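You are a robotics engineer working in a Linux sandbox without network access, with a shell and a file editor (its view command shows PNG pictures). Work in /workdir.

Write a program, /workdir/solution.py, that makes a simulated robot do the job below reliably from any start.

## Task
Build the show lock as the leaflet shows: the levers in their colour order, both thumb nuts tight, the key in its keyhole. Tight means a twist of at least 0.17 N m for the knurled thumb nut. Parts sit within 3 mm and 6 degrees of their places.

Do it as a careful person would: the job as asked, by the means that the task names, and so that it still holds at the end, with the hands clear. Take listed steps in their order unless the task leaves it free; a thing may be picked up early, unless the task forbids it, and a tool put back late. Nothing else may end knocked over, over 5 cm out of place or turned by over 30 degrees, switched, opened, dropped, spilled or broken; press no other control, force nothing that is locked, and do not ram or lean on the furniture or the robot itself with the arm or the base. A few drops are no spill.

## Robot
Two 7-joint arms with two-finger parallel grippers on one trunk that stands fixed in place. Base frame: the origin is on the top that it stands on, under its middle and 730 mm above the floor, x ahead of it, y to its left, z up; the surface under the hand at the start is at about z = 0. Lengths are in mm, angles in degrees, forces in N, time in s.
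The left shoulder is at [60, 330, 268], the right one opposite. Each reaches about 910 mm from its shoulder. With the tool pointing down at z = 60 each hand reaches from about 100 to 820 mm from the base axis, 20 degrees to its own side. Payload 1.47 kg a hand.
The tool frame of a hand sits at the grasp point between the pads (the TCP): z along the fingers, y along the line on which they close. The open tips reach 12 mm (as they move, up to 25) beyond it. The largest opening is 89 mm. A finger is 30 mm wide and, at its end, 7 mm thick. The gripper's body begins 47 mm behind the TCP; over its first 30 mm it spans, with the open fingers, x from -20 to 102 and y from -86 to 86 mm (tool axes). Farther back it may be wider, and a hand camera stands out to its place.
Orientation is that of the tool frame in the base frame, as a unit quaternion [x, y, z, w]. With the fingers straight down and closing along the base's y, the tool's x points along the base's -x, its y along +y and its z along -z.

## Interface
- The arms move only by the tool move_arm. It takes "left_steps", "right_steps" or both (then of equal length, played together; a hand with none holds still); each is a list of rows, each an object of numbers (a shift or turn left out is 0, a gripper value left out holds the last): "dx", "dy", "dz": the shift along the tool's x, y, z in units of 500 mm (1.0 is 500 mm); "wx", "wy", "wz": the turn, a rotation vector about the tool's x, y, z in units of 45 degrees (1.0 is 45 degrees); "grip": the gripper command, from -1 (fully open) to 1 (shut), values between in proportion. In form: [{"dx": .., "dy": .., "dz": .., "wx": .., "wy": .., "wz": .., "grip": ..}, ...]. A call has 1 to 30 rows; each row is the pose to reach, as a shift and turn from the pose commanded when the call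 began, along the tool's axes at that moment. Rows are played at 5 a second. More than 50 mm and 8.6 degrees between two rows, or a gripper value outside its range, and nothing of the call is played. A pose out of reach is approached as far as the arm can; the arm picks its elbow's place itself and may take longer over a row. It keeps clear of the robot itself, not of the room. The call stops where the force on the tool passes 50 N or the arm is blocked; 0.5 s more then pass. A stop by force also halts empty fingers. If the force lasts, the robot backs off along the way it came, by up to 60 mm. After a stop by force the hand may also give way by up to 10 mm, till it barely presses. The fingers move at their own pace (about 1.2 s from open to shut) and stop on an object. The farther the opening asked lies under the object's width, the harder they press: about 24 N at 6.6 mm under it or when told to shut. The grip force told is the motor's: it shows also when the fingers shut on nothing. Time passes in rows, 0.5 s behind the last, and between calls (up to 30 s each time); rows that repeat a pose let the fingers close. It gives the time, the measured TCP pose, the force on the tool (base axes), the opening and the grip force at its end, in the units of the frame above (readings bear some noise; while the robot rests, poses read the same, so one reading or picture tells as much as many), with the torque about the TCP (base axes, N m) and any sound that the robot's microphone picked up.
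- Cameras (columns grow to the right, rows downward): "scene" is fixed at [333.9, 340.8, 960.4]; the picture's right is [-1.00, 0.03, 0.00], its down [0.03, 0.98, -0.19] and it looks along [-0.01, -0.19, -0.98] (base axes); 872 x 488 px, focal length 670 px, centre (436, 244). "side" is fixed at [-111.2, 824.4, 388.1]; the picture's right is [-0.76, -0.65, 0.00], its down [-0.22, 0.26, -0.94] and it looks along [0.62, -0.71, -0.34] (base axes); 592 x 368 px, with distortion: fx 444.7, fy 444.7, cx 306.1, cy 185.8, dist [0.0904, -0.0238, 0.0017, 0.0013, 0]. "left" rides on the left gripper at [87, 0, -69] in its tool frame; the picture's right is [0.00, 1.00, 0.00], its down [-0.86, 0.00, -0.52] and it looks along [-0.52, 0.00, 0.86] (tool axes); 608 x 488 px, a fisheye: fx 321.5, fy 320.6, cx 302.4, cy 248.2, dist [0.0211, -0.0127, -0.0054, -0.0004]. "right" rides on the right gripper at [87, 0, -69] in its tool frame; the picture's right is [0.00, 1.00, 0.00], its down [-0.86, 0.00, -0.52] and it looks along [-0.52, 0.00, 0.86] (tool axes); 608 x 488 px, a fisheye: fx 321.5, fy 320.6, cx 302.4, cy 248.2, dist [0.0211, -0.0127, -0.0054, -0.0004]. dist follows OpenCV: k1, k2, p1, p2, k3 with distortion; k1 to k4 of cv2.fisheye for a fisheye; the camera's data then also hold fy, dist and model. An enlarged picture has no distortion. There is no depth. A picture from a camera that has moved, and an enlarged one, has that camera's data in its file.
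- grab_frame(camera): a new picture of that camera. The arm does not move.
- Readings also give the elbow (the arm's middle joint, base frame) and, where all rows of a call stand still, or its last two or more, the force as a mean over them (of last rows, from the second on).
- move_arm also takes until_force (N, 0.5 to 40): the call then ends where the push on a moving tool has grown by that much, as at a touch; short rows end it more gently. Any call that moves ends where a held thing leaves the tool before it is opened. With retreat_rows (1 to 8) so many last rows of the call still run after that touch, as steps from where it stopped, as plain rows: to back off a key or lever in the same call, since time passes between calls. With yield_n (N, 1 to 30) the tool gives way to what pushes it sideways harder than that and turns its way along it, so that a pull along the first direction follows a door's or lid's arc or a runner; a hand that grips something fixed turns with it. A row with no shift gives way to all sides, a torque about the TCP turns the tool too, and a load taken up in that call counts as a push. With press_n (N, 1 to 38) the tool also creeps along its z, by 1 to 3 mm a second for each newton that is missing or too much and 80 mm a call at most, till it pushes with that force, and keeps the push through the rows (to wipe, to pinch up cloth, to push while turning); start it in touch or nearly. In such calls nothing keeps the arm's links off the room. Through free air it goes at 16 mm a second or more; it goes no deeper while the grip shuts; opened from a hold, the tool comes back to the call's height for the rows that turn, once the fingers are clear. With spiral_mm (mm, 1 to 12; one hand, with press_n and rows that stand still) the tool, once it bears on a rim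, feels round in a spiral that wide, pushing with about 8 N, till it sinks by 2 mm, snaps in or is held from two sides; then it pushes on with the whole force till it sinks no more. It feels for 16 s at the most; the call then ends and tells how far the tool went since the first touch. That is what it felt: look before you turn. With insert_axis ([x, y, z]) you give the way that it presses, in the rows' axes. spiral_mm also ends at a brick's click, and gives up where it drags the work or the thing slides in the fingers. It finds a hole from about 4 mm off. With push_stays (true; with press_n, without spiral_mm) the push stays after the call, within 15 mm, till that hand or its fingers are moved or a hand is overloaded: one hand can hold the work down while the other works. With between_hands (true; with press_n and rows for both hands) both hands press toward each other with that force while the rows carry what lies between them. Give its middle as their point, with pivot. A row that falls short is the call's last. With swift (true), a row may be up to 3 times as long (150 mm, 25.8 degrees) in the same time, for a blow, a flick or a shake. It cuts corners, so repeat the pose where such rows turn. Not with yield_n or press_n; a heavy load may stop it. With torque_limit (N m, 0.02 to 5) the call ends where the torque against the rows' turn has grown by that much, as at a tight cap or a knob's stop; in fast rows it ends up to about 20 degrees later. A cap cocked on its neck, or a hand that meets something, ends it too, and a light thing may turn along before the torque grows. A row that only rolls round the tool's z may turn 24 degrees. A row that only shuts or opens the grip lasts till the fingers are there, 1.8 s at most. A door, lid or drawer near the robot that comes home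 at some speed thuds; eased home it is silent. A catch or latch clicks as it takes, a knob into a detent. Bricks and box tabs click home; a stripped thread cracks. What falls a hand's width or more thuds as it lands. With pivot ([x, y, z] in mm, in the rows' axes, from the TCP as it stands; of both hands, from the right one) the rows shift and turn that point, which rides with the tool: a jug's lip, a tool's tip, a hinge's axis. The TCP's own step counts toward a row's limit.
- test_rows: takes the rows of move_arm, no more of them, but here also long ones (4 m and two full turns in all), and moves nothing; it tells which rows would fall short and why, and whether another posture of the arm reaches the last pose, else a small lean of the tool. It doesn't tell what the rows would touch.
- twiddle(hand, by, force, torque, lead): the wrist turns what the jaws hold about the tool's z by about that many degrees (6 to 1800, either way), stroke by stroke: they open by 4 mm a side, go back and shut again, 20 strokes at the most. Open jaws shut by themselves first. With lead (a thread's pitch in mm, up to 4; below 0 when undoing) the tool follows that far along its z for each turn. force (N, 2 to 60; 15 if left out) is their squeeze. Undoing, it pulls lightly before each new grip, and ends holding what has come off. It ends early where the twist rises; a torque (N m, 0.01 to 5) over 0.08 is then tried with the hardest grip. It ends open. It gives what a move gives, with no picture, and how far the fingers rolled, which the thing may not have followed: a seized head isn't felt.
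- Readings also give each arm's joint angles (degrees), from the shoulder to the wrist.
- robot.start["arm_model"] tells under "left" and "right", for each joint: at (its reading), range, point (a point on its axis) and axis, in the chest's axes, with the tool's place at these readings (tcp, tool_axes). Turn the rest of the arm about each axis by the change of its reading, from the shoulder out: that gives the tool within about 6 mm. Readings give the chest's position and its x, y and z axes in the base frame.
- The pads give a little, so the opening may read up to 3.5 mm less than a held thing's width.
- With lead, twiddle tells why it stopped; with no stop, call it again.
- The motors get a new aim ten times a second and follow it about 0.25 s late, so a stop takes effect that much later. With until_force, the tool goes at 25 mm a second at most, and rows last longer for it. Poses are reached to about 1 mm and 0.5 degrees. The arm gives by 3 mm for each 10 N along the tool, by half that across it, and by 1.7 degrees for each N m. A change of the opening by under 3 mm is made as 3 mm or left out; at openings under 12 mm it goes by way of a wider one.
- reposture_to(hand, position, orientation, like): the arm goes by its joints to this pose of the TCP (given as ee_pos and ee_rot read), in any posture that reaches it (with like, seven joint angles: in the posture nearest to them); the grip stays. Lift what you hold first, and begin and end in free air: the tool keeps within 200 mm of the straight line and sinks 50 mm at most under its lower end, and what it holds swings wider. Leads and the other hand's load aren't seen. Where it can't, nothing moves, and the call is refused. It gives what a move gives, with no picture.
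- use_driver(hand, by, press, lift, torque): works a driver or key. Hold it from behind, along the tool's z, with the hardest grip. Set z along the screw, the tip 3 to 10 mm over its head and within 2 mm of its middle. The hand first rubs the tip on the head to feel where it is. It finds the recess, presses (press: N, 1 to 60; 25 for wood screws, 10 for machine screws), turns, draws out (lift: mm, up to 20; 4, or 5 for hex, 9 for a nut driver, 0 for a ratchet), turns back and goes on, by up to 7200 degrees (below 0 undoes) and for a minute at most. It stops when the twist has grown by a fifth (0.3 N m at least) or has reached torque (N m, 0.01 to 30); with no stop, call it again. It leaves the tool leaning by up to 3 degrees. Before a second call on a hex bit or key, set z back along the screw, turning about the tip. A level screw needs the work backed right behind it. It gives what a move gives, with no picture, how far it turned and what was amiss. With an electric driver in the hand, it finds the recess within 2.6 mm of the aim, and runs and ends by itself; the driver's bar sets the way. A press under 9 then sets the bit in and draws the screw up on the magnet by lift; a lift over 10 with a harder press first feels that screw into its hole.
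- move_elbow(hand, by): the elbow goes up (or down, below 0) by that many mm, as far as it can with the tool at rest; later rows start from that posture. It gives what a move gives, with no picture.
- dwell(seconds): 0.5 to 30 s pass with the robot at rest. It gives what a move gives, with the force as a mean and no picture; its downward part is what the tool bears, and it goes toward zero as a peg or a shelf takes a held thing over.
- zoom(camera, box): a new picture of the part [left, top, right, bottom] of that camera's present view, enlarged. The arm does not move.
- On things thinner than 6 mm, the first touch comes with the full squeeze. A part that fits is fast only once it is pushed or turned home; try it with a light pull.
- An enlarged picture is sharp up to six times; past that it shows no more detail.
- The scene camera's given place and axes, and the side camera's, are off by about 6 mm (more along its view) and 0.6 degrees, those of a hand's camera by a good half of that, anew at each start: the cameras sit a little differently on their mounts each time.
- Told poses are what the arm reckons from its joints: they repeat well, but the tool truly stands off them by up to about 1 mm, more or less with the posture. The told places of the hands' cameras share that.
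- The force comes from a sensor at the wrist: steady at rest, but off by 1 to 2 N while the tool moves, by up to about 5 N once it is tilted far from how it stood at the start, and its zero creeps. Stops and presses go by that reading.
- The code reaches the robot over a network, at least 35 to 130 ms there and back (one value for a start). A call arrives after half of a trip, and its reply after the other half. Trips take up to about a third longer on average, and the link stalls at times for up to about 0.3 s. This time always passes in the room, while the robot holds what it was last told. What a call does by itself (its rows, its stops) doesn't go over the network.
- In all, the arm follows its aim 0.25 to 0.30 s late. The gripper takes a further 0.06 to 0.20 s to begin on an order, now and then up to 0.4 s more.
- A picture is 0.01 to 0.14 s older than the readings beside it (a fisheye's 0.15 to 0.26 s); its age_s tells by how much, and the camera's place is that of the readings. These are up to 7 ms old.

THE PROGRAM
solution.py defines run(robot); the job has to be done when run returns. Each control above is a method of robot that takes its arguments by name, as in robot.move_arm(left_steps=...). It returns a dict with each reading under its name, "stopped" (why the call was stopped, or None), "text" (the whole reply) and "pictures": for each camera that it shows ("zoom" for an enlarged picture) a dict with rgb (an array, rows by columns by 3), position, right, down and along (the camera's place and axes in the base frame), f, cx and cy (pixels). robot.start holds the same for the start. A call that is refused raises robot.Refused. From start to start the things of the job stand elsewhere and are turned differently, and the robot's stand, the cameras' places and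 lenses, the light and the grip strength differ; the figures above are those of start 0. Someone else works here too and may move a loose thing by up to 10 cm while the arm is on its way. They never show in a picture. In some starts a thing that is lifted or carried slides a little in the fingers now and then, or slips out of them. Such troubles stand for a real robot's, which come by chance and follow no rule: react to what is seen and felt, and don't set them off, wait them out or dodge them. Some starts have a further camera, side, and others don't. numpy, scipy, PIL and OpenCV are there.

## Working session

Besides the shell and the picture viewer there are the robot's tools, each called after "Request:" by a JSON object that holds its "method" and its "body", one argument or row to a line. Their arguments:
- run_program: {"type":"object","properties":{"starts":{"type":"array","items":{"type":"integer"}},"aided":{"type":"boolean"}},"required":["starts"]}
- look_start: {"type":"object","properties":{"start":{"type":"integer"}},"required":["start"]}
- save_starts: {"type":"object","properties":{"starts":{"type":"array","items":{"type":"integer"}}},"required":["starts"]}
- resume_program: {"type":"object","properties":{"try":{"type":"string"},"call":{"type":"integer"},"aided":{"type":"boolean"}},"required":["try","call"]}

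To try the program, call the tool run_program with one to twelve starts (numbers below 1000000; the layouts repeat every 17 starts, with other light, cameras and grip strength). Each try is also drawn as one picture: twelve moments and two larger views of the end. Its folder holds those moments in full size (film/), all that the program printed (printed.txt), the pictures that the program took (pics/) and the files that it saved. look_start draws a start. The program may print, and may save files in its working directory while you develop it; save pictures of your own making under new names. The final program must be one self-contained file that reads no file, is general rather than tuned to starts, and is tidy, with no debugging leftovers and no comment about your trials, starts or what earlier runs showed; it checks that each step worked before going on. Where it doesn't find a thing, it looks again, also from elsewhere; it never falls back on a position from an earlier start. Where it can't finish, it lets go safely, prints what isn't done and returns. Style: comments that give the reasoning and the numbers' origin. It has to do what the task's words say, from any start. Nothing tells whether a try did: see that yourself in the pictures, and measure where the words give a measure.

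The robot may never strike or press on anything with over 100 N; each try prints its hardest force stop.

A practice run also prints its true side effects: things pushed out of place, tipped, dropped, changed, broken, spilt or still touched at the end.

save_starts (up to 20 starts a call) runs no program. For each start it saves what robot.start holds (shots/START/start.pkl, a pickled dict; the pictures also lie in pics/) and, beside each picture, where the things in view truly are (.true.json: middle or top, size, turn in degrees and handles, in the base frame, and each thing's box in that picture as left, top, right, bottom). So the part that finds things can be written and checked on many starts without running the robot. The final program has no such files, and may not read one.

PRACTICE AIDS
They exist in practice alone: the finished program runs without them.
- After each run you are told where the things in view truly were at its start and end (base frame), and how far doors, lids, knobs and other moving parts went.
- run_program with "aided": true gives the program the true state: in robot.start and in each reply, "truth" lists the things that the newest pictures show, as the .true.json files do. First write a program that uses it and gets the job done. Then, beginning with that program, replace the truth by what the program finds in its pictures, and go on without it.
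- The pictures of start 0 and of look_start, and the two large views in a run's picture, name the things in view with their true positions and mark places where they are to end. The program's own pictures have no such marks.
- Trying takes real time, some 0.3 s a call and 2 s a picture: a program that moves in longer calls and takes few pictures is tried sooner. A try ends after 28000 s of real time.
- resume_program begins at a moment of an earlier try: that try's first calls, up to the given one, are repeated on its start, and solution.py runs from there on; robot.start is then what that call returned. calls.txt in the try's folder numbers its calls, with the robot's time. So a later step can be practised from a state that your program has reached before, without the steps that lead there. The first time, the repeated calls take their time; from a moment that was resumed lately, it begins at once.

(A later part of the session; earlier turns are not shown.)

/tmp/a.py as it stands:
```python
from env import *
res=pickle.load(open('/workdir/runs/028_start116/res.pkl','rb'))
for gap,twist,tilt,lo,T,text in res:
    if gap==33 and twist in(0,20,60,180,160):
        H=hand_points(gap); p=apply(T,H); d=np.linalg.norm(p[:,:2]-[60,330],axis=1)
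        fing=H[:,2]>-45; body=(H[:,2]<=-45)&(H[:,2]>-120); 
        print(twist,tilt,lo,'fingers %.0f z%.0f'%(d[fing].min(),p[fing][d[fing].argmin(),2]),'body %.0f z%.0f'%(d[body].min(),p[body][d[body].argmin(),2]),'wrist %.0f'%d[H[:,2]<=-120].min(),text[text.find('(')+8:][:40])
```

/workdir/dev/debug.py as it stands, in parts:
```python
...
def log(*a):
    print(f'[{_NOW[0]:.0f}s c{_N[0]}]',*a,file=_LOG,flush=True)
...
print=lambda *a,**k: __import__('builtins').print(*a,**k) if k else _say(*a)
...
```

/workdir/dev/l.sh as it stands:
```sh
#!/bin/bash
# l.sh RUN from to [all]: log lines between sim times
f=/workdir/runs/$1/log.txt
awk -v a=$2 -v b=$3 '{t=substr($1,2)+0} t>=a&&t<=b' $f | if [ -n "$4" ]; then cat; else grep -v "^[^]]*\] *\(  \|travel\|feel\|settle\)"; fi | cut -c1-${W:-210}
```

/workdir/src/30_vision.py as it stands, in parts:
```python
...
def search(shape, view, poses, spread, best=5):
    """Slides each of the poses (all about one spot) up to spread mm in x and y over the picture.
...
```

```bash
cd /workdir && W=200 dev/l.sh 029_start133 1057 1105 all | grep "fit CASE"; W=200 dev/l.sh 029_start133 870 890 all | grep "fit CASE"; W=260 dev/l.sh 029_start133 1547 1720 all | grep -v "test:" | sed 's/TOUCH line, as far along as the tool got//' | head -60; python3 - <<'EOF'
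import glob,re
out=[]
for f in sorted(glob.glob('/workdir/runs/02[3569]_start*/log.txt')):
    L=open(f).read().split('\n')
    for i,l in enumerate(L):
        if 'twiddle' in l and 'feel left' in L[i-1]:
            k=[float(re.search(r'feel left (\S+)',x)[1]) for x in L[max(0,i-7):i] if 'feel left' in x and 'F [' in x]
            out.append((k[-1],f.split('/')[3],k))
out.sort(); print(len(out),[o[0] for o in out]); print(out[-6:])
EOF
```

```text
[1061s c586]   fit CASE 0.79 (348.7,190.6,-0.0 y-90.5 l0.0)
[1094s c606]   fit CASE 0.95 (349.1,189.9,-0.0 y-90.6 l0.1)
[1099s c611]   fit CASE 0.76 (349.1,189.4,-0.0 y-90.5 l0.0)
[881s c572]   fit CASE 0.78 (349.7,191.1,-0.0 y-90.8 l0.1)
[886s c577]   fit CASE 0.90 (349.5,191.1,0.0 y-90.7 l0.0)
[1547s c646]   fit CASE 0.92 (349.3,191.5,0.0 y-90.7 l0.0)
[1547s c647]   fit NUT 0.14 (368.1,141.2,51.6 y-30.8 l0.0)
[1547s c647]   fit NUT 0.25 (366.8,133.2,50.9 y-33.7 l0.1)
[1551s c649] travel left [-29. 355. 159. -67.] J [ 25. -20.  -5. 152.  25.  46. -93.] elbow [ 15. 356. 561.]
[1552s c651]   fit CASE 0.73 (349.1,191.6,0.0 y-90.7 l0.0)
[1552s c652]   fit NUT 0.13 (368.1,141.4,52.8 y-30.7 l0.0)
[1552s c652]   fit NUT 0.25 (374.5,134.6,48.8 y-33.7 l0.0)
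[1558s c654] travel left [-32. 343. 158.  10.] J [  8. -36.  30. 165.  26.  30.  -7.] elbow [-80. 324. 531.]
[1559s c656]   fit CASE 0.85 (349.6,190.7,0.0 y-90.7 l0.1)
[1559s c657]   fit NUT 0.15 (368.6,140.4,48.0 y-30.7 l0.1)
[1559s c657]   fit NUT 0.25 (362.0,137.2,49.8 y-42.7 l0.1)
[1567s c660] travel left [ -29.  371.  159. -120.] J [  32.   -4.  -12.  133.   16.   65. -137.] elbow [ 91. 323. 564.]
[1568s c662]   fit CASE 0.98 (348.9,189.9,-0.0 y-90.7 l0.1)
[1568s c663]   fit NUT 0.18 (367.8,139.9,50.4 y-30.7 l0.1)
[1568s c663]   fit NUT 0.24 (365.6,139.8,50.0 y-18.7 l0.1)
[1578s c666] travel left [-34. 350. 158.  56.] J [-11. -40.  56. 156.  22.  41.  47.] elbow [-94. 256. 512.]
[1580s c668]   fit CASE 0.78 (349.7,191.2,-0.0 y-90.7 l0.0)
[1580s c669]   fit NUT 0.22 (368.7,141.0,48.6 y-30.7 l0.1)
[1580s c669]   fit NUT 0.26 (362.5,139.9,51.2 y-33.7 l0.1)
[1586s c671] travel left [-34. 376. 158. 139.] J [-56. -45.  85. 126.  30.  76. 115.] elbow [-12. 132. 478.]
[1587s c673]   fit CASE 0.99 (348.9,190.8,0.0 y-90.7 l0.0)
[1587s c674]   fit NUT 0.25 (367.7,140.6,48.9 y-30.7 l0.1)
[1587s c674]   fit NUT 0.25 (367.7,140.7,48.6 y-30.7 l0.1)
[1587s c674] inspect >>> nut None
[1587s c674] install TROUBLE the nut is not to be seen in its place
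[1587s c674] PRINT Another attempt is needed: the nut is not to be seen in its place.
[1589s c675] recover done
[1591s c677] travel left [-31. 361. 199. 131.] J [-49. -44.  75. 128.  25.  79. 109.] elbow [-30. 151. 488.]
[1592s c679]   fit CASE 0.98 (348.8,191.0,0.0 y-90.7 l0.1)
[1596s c681] travel left [-32. 362. 200.  63.] J [-16. -41.  54. 148.  18.  51.  53.] elbow [-89. 242. 510.]
[1598s c683]   fit CASE 0.96 (349.6,191.4,0.0 y-90.6 l0.0)
[1598s c684] fallen? nut [398.  53.   8.] True 0.79 (400.4,59.3,7.8 y-24.4 l87.6)
[1598s c685] fallen? nut [607.  69.   8.] True 0.59 (614.1,48.3,9.4 y120.3 l90.1)
[1598s c686] fallen? nut [368. 141.  23.] True 0.53 (368.0,142.8,70.2 y-1.7 l78.7)
[1598s c686] fallen? nut [368. 141.  23.] False 0.53 (398.6,157.7,73.6 y-101.6 l82.4)
[1606s c688] travel left [-38. 443. 118.  58.] J [-66. -10. 106. 134.   7.  41.  54.] elbow [ 81. 252. 554.]
[1607s c690]   fit NUTw 0.79 (400.6,60.5,11.1 y-25.4 l89.4)
[1607s c690]   fit NUTw 0.77 (400.6,60.4,10.6 y-25.2 l90.0)
[1607s c691] confirm nut True (400.6,60.4,12.0 y-25.2 l90.0)
[1607s c691] find nut (400.6,60.4,12.0 y-25.2 l90.0)
[1613s c693] travel left [-38. 400. 330.  58.] J [-75.  29. 128. 115. -23.  84.  79.] elbow [130. 431. 539.]
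[1617s c694]    reposture_to {'hand': 'left', 'position': [375.26861382484293, 83.81774812760762, 330.0], 'like': [37.98503461599254, -20, 0, 120, 0, 75, np.float64(57.92147851340883)], 'orientation': [0.9849039123067876, 0.17310194546215726, -6.03079711837106
[1617s c696] plan === nut (400.6,60.4,12.0 y-25.2 l90.0) left cost 5.5 gap 33.0 pick [-40. 438.  28. -75.  -0.   0.  -0.] RELAY w23
[1629s c699] travel left [-40. 438. 143. -75.] J [ 43.   0.  -2. 132.   0.  48. -75.] elbow [101. 295. 561.]
[1630s c701]   fit NUTw 0.76 (400.5,60.0,11.6 y-26.1 l90.0)
[1635s c704] feel left 0.52 off [-0.3  -0.21  0.53  0.   -0.02 -0.15] F [0.9, -0.2, 0.0]
[1640s c708] settle [ 0.77  0.38 -0.27 -0.09 -0.08 -0.31]
[1642s c710]   fit NUT 0.99 (401.4,59.6,11.6 y-25.7 l90.2)
[1642s c710] look_at_held nut change [ 0.1  -1.14  0.05 -0.1  -0.16 -0.35] gap 23.5
[1645s c712] free_place (238.6,117.6,3.7 y151.5 l25.1)(240.0,120.0,0.0 y151.6 l0.0)
[1659s c714]    move_arm {} | heard: thud stops so far: 1, the hardest at 50 N stopped in row 22 (left hand): the held thing left the tool; the commanded pose is now the measured one [204.3, 55.9, 100.1] F [0.6, -0.3, -2.5] M [0.39, -0.16, 0.13] gap 0.0
[1659s c714] play TROUBLE the part has slipped out of the fingers
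[1659s c714] PRINT Another attempt is needed: the part has slipped out of the fingers.
[1665s c717] recover done
[1669s c719] travel left [-61. 303. 199. 115.] J [ 93. -23. -19. 142. -23.  75. 140.] elbow [ 81. 396. 558.]
[1674s c723] travel left [-60. 304. 200.  61.] J [ 99. -41. -23. 156. -39.  65.  98.] elbow [105. 481. 521.]
[1675s c726] fallen? nut [203.  49.   8.] True 0.87 (199.3,47.3,-2.2 y-41.5 l13.4)
[1675s c727] fallen? nut [209.  66.  23.] True 0.87 (199.3,47.2,-1.7 y2.7 l13.4)
[1682s c729] travel left [-56. 386. 120.  28.] J [ 163.  -20. -108.  126.  -10.   66.   35.] elbow [186. 316. 537.]
[1683s c731]   fit NUTw 0.86 (202.4,47.9,-0.5 y-3.7 l0.3)
87 [1.24, 1.65, 2.03, 2.11, 2.13, 2.17, 2.19, 2.19, 2.21, 2.22, 2.26, 2.36, 2.4, 2.42, 2.47, 2.51, 2.52, 2.52, 2.56, 2.59, 2.62, 2.74, 2.75, 2.76, 2.77, 2.78, 2.79, 2.79, 2.79, 2.83, 2.85, 2.85, 2.86, 2.9, 2.91, 2.92, 2.92, 2.93, 2.94, 2.94, 2.95, 3.0, 3.04, 3.05, 3.06, 3.08, 3.09, 3.12, 3.13, 3.15, 3.15, 3.15, 3.15, 3.17, 3.18, 3.2, 3.22, 3.26, 3.29, 3.31, 3.33, 3.34, 3.35, 3.35, 3.35, 3.36, 3.36, 3.37, 3.37, 3.4, 3.4, 3.41, 3.43, 3.43, 3.49, 3.52, 3.52, 3.53, 3.53, 3.59, 3.62, 3.64, 3.7, 3.7, 3.83, 3.97, 5.67]
[(3.64, '023_start70', [3.64, 3.64]), (3.7, '023_start73', [3.7, 3.7]), (3.7, '023_start73', [3.7, 3.7]), (3.83, '025_start101', [3.82, 3.83]), (3.97, '029_start130', [3.97, 3.97]), (5.67, '029_start133', [7.47, 6.57, 5.67])]
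```

```bash
cd /workdir && grep -h "twiddle" runs/02[3569]_start*/log.txt | grep -o "stopped: [^\[]*" | sed 's/ *$//' | sort | uniq -c | sort -rn | cut -c1-140; for r in 127 129 137; do echo == $r; grep -B7 -A1 "play TROUBLE.*short\|install TROUBLE the fingers met" runs/029_start$r/log.txt | grep -v "test:" | sed 's/TOUCH line, as far along as the tool got//' | cut -c1-200; done
```

```text
     89 stopped: the twist at the wrist rose to the torque asked for
      1 stopped: the grip shut on nothing
      1 stopped: the force on the tool passed its limit at 50 N (the readings are from after the stop); the commanded pose is now the measur
      1 stopped: it turns too hard, or the strokes slip, at about 0.36 N m
      1 stopped: it turns too hard, or the strokes slip, at about 0.31 N m
      1 stopped: it turns too hard, or the strokes slip, at about 0.10 N m
== 127
[411s c240] settle [ 0.47 -0.38  0.47 -0.07  0.2   0.1 ]
[413s c241]    move_arm {'until_force': 4} | stopped in row 4 (right hand):  [301.9, 175.6, 77.3] F [1.0, -0.4, 0.5] M [0.0, 0.11, -0.01] gap 14.0
[413s c241] feel left 6.07 off [-0.97  0.3   6.09  0.   -0.   -0.  ] F [1.0, -0.4, 0.5]
[415s c242] feel left 5.76 off [-1.45  0.15  5.78 -0.22 -0.61  0.  ] F [1.3, -0.4, 7.9]
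[417s c245]   fit FOLLOWER 0.72 (301.5,175.6,26.6 y91.3 l2.7)
[417s c245] look_at_held follower change [ 1.04  0.11  0.35 -0.07 -3.06 -1.19] gap 14.0
[417s c246]   fit CASE 0.82 (276.1,130.4,-0.1 y-90.0 l0.1)
[419s c247] play TROUBLE the right arm has fallen short of its goal
[419s c247] PRINT Another attempt is needed: the right arm has fallen short of its goal.
== 129
[325s c202] travel left [ 55. 400. 330.  -0.] J [-54. -15.  -1. 116.  -0.  79.   0.] elbow [ 43. 309. 564.]
[328s c203]    reposture_to {'hand': 'left', 'position': [289.33057454041847, 657.7608177155967, 330.0], 'like': [-150, 44, 121, 113, -37, 94, 33], 'orientation': [0.8870108331782218, 0.46174861323503
[330s c206] plan === bolt (339.5,202.1,0.0 y-102.3 l0.1) right cost 4.7 gap 47.4 pick [ 61. 565.  32. 106.  -0.   0.   0.] place [ 73. 528.  54. -70.]
[346s c210] travel right [ 61. 566. 146. 107.] J [ 24.  30.  44. 100. -23.  60. -91.] elbow [ 206. -224.  504.]
[347s c212]   fit BOLT 0.91 (339.5,203.5,-0.1 y-102.4 l0.0)
[352s c215]    move_arm {'until_force': 4.0} | stopped in row 10 (right hand):  [330.7, 168.3, 43.8] F [-0.6, -0.3, 0.6] M [-0.03, -0.02, -0.01] gap 47.6
[352s c215] feel left 6.32 off [-1.03 -0.68  6.32 -0.14  0.04 -0.1 ] F [-0.6, -0.3, 0.6]
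[352s c215] install TROUBLE the fingers met something above the bolt
[352s c215] PRINT Another attempt is needed: the fingers met something above the bolt.
--
[400s c242]   fit BOLTw 0.81 (350.3,175.0,0.8 y-97.9 l0.1)
[400s c243] confirm bolt True (350.3,175.0,0.0 y-97.9 l0.0)
[400s c243] find bolt (350.3,175.0,0.0 y-97.9 l0.0)
[405s c246] plan === bolt (350.3,175.0,0.0 y-97.9 l0.0) right cost 1.7 gap 47.4 pick [ 59. 548.  32. 113.  -0.   0.   0.] place [ 73. 529.  54. -70.]
[420s c249] travel right [ 59. 549. 146. 113.] J [  38.   21.   24.  105.  -10.   56. -106.] elbow [ 166. -221.  524.]
[421s c251]   fit BOLT 0.99 (350.3,176.2,0.1 y-98.1 l0.0)
[426s c254] feel left -0.31 off [-0.05  0.56 -0.3  -0.05  0.   -0.08] F [-0.3, -0.2, -0.1]
[428s c255] play TROUBLE the right arm has fallen short of its goal
[428s c255] PRINT Another attempt is needed: the right arm has fallen short of its goal.
== 137
[498s c290] look_at_held bolt change [-0.22  0.54 -0.97 -0.42 -0.09 -0.56] gap 38.1
[498s c291]   fit CASE 0.85 (311.2,303.3,0.1 y165.9 l0.1)
[502s c293] feel left -0.48 off [-0.02  0.3  -0.48 -0.1  -0.33 -0.16] F [0.5, 0.1, -1.2]
[503s c295]   fit BOLT 1.00 (290.0,306.1,50.0 y165.4 l0.5)
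[503s c295] look_at_held bolt change [-0.11  0.27  0.09  0.34  0.03  0.34] gap 38.1
[503s c296]   fit CASE 0.91 (311.4,303.2,0.1 y165.9 l0.1)
[503s c296] settle [-0.09  0.1   0.12  0.02 -0.29 -0.13]
[505s c297] play TROUBLE the left arm has fallen short of its goal
[505s c297] PRINT Another attempt is needed: the left arm has fallen short of its goal.
```

```bash
cd /workdir && W=170 dev/l.sh 029_start131 1300 2410 | grep -v "plan_drag.*NONE" | awk '!/fallen\?/ || / 0\.[6-9][0-9] /' | head -70
```

```text
[1310s c580] plan === bolt (200.0,20.0,0.0 y59.9 l0.0) right cost 1.4 gap 47.4 pick [ 67. 414.  32. -98.   0.   0.  -0.] place [ 72. 525.  54.  14.]
[1332s c591] look_at_held bolt change [ 0.38 -0.56  0.02 -0.04 -0.45 -0.07] gap 38.0
[1335s c592] play TROUBLE the part has slipped out of the fingers
[1335s c592] PRINT Another attempt is needed: the part has slipped out of the fingers.
[1340s c595] recover done
[1344s c600] fallen? bolt [238.  21.  12.] True 0.79 (218.2,2.8,12.1 y62.8 l93.3)
[1352s c605] confirm bolt True (218.4,3.0,10.8 y61.9 l90.0)
[1352s c607] find bolt (218.4,3.0,10.8 y61.9 l90.0)
[1352s c609] plan === bolt (218.4,3.0,10.8 y61.9 l90.0) right cost 18.1 gap 47.4 pick [ 61. 405.  33.  91.   0.  45.  -0.] RELAY w37.4
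[1380s c621] look_at_held bolt change [-1.16  0.17  0.13  0.19  2.66  0.01] gap 38.0
[1384s c623] free_place (200.8,38.8,2.1 y-150.0 l7.7)(200.0,40.0,0.0 y-150.1 l0.0)
[1408s c632] plan === bolt (200.0,40.0,0.0 y-150.1 l0.0) right cost 1.2 gap 47.4 pick [ 73. 368.  32.  47.   0.  -0.   0.] place [ 72. 523.  54.  13.]
[1432s c645] look_at_held bolt change [ 0.9   0.04  0.02  0.22 -0.36  0.15] gap 38.0
[1440s c649] look_at_held bolt change [ 0.02  0.26 -0.21 -0.02 -0.07 -0.23] gap 38.0
[1445s c654] look_at_held bolt change [-0.09 -0.33 -0.08  0.1  -0.09  0.09] gap 38.0
[1454s c661] inspect >>> bolt [0.4 0.2] [-0.   0.1  0.4 -0.1  0.1  0.1]
[1454s c663] plan === sleeve (250.1,-22.3,-0.2 y60.5 l0.1) right cost 1.4 gap 25.0 pick [ 59. 362.  38. -88.  -0.  -0.  -0.] place [ 67. 564.  61.  18.]
[1473s c674] look_at_held sleeve change [ 0.18 -0.25  0.   -0.    0.01  0.18] gap 14.8
[1484s c678] look_at_held sleeve change [-0.01  0.36 -0.09 -0.03 -0.1   0.4 ] gap 14.8
[1488s c683] look_at_held sleeve change [-0.08  0.04 -0.    0.02  0.2  -0.38] gap 14.8
[1496s c690] inspect >>> sleeve [0.2 0.7] [ 0.1 -0.1 -0.   0.1  0.1  0.7]
[1498s c693] plan === follower (71.7,127.2,0.0 y95.8 l0.1) right cost 1.3 gap 23.6 pick [ 89. 457.  51.  67.   0.  -0.   0.] place [ 61. 534.  73.  -6.]
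[1516s c706] look_at_held follower change [-0.42 -0.64  0.07 -0.83 -0.01  0.3 ] gap 14.0
[1526s c710] look_at_held follower change [-0.19  0.07 -0.   -0.3   0.86  0.02] gap 14.0
[1531s c715] look_at_held follower change [ 0.06  0.33 -0.5  -0.13  0.02  0.44] gap 14.0
[1542s c725] inspect >>> follower [0.4 0.4] [  0.2  -0.2   0.2   0.2   0.  179.7]
[1557s c734] plan === red lever (478.2,265.5,18.2 y-0.0 l0.1) left cost 8.4 gap 40.0 pick [ -8. 450.  42.   8.   0.   0.  -0.] place [ -40.  252.   50. -144.]
[1573s c744] look_at_held red lever change [-0.05  0.41  0.02  0.07  0.04  0.58] gap 29.9
[1587s c749] look_at_held red lever change [ 0.01 -0.36  0.52  0.05  0.03  0.03] gap 29.9
[1592s c754] look_at_held red lever change [ 0.05 -0.23 -0.21 -0.09 -0.05 -0.04] gap 29.9
[1605s c765] inspect >>> red lever [0.2 0.2] [-0.1  0.2  0.1 -0.  -0.   0.2]
[1605s c767] plan === blue lever (478.4,161.1,18.2 y0.0 l0.0) left cost 4.2 gap 40.0 pick [ -21.  476.   42. -159.    0.   -0.    0.] place [-41. 252.  53.  36.]
[1622s c779] look_at_held blue lever change [ 0.18 -0.31  0.1   0.06  0.11 -0.21] gap 29.9
[1635s c784] look_at_held blue lever change [-0.12  0.68 -0.17 -0.07  0.27  0.22] gap 29.9
[1640s c789] look_at_held blue lever change [ 0.1   0.28  0.02 -0.04 -0.29 -0.16] gap 29.9
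[1649s c797] inspect >>> blue lever [0.9 0.8] [ 0.   0.9  0.2 -0.  -0.   0.8]
[1649s c799] plan === gold lever (478.5,57.1,18.1 y-0.0 l0.0) left cost 3.1 gap 40.0 pick [ -31.  522.   42. -149.    0.   -0.    0.] place [-40. 251.  56.  36.]
[1669s c810] look_at_held gold lever change [ 0.43 -0.89 -0.02 -0.13  0.13  0.56] gap 29.9
[1682s c815] look_at_held gold lever change [-0.1   1.01 -0.19 -0.03  0.48  0.43] gap 29.9
[1687s c820] look_at_held gold lever change [-0.16 -0.27 -0.22 -0.05  0.12 -0.26] gap 29.9
[1695s c827] inspect >>> gold lever [0.3 0.1] [ 0.1 -0.2  0.3  0.  -0.   0.1]
[1695s c829] plan === green lever (478.1,213.5,18.2 y-0.1 l0.0) left cost 4.9 gap 40.0 pick [ -15.  460.   42. -165.    0.   -0.    0.] place [-41. 252.  59.  36.]
[1716s c841] look_at_held green lever change [ 0.09 -0.89  0.31 -0.19  0.09  0.45] gap 29.9
[1730s c846] look_at_held green lever change [-0.08  0.82 -0.13 -0.01  0.36  0.19] gap 29.9
[1734s c851] look_at_held green lever change [ 0.1  -0.06 -0.09 -0.01 -0.2  -0.08] gap 29.9
[1742s c858] inspect >>> green lever [0.3 0.1] [ 0.2 -0.2  0.1 -0.   0.1 -0.1]
[1742s c860] plan === purple lever (478.4,109.2,18.2 y-0.0 l0.1) left cost 3.7 gap 40.0 pick [ -26.  497.   42. -154.    0.    0.   -0.] place [-41. 252.  62.  36.]
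[1765s c874] look_at_held purple lever change [ 0.21 -1.09  0.38 -0.14  0.34 -0.5 ] gap 29.9
[1779s c879] look_at_held purple lever change [-0.25  0.54 -0.63  0.01  0.49  0.26] gap 29.9
[1783s c884] look_at_held purple lever change [ 0.09 -0.13  0.17 -0.12 -0.47 -0.04] gap 29.9
[1810s c901] comb done
[1811s c904] inspect >>> purple lever [0.4 0.2] [ 0.2 -0.3  0.2  0.   0.1 -0.2]
[1811s c906] plan === collar (286.7,28.6,17.8 y2.1 l0.1) left cost 5.1 gap 25.0 pick [-53. 377.  44.  -5.   0.  -0.   0.] place [-35. 292.  68. -10.]
[1828s c917] look_at_held collar change [ 0.28  0.28  0.08 -0.05 -0.03 -0.17] gap 14.3
[1835s c921] look_at_held collar change [ 0.   -0.01  0.3   0.01 -0.08  0.  ] gap 14.3
[1840s c926] look_at_held collar change [-0.02  0.06 -0.1   0.02 -0.05  0.2 ] gap 14.3
[1847s c933] inspect >>> collar [0.6 0.1] [  -0.6    0.     0.     0.    -0.1 -160. ]
[1852s c939] inspect >>> latch bar [0.3 1.3] [ 0.2  0.3  0.2  0.1 -0.5 -1.2]
[1854s c942] inspect >>> sleeve [0.5 1. ] [ 0.5 -0.2  0.1 -0.   0.   1. ]
[1856s c945] inspect >>> follower [0.8 0.4] [  0.7  -0.4   0.3   0.1   0.4 179.7]
[1857s c948] inspect >>> purple lever [0.5 0.3] [ 0.1 -0.3  0.3  0.   0.  -0.3]
[1858s c951] inspect >>> collar [0.4 0.2] [  -0.4   -0.     0.1    0.2   -0.2 -160. ]
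[1858s c953] plan === cover (348.0,-73.1,17.0 y-176.7 l1.1) left cost 5.4 gap 27.0 pick [-55. 506.  50.  58.   0.  -1.   0.] place [-38. 281.  80.  34.]
[1874s c964] look_at_held cover change [-0.44  0.79  0.13  0.36  0.6   0.15] gap 16.4
[1883s c968] look_at_held cover change [-0.01  0.23 -0.27 -0.08 -0.01  0.06] gap 16.4
[1887s c973] look_at_held cover change [-0.11 -0.27  0.24 -0.02  0.06 -0.16] gap 16.4
[1895s c980] inspect >>> cover [0.2 0.3] [-0.1  0.1 -0.1 -0.2 -0.   0.2]
[1895s c982] plan === nut (338.0,426.7,0.0 y2.1 l0.0) left cost 1.0 gap 33.0 pick [ 19. 294.  30.   3.   0.   0.  -0.] place [-27. 302.  81.   2.]
[1912s c993] look_at_held nut change [ 0.02  0.24  0.02  0.03  0.01 -0.3 ] gap 23.9
[1920s c997] look_at_held nut change [ 0.03  0.43  0.23 -0.01 -0.04 -0.09] gap 23.7
```

```bash
cd /workdir && wc -l src/*.py && cat dev/build.sh
```

```text
    36 src/00_head.py
    62 src/10_geometry.py
   182 src/20_shapes.py
    75 src/25_parts.py
   186 src/30_vision.py
    34 src/35_colour.py
   291 src/40_arm.py
   151 src/45_job.py
   214 src/50_table.py
   385 src/60_bench.py
   222 src/65_plan.py
   448 src/70_build.py
  2286 total
#!/bin/bash
cd /workdir; cat src/*.py > solution.py
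for a in "$@"; do cat dev/$a.py >> solution.py; done
python3 -m py_compile solution.py && rm -rf __pycache__ && wc -l solution.py
```

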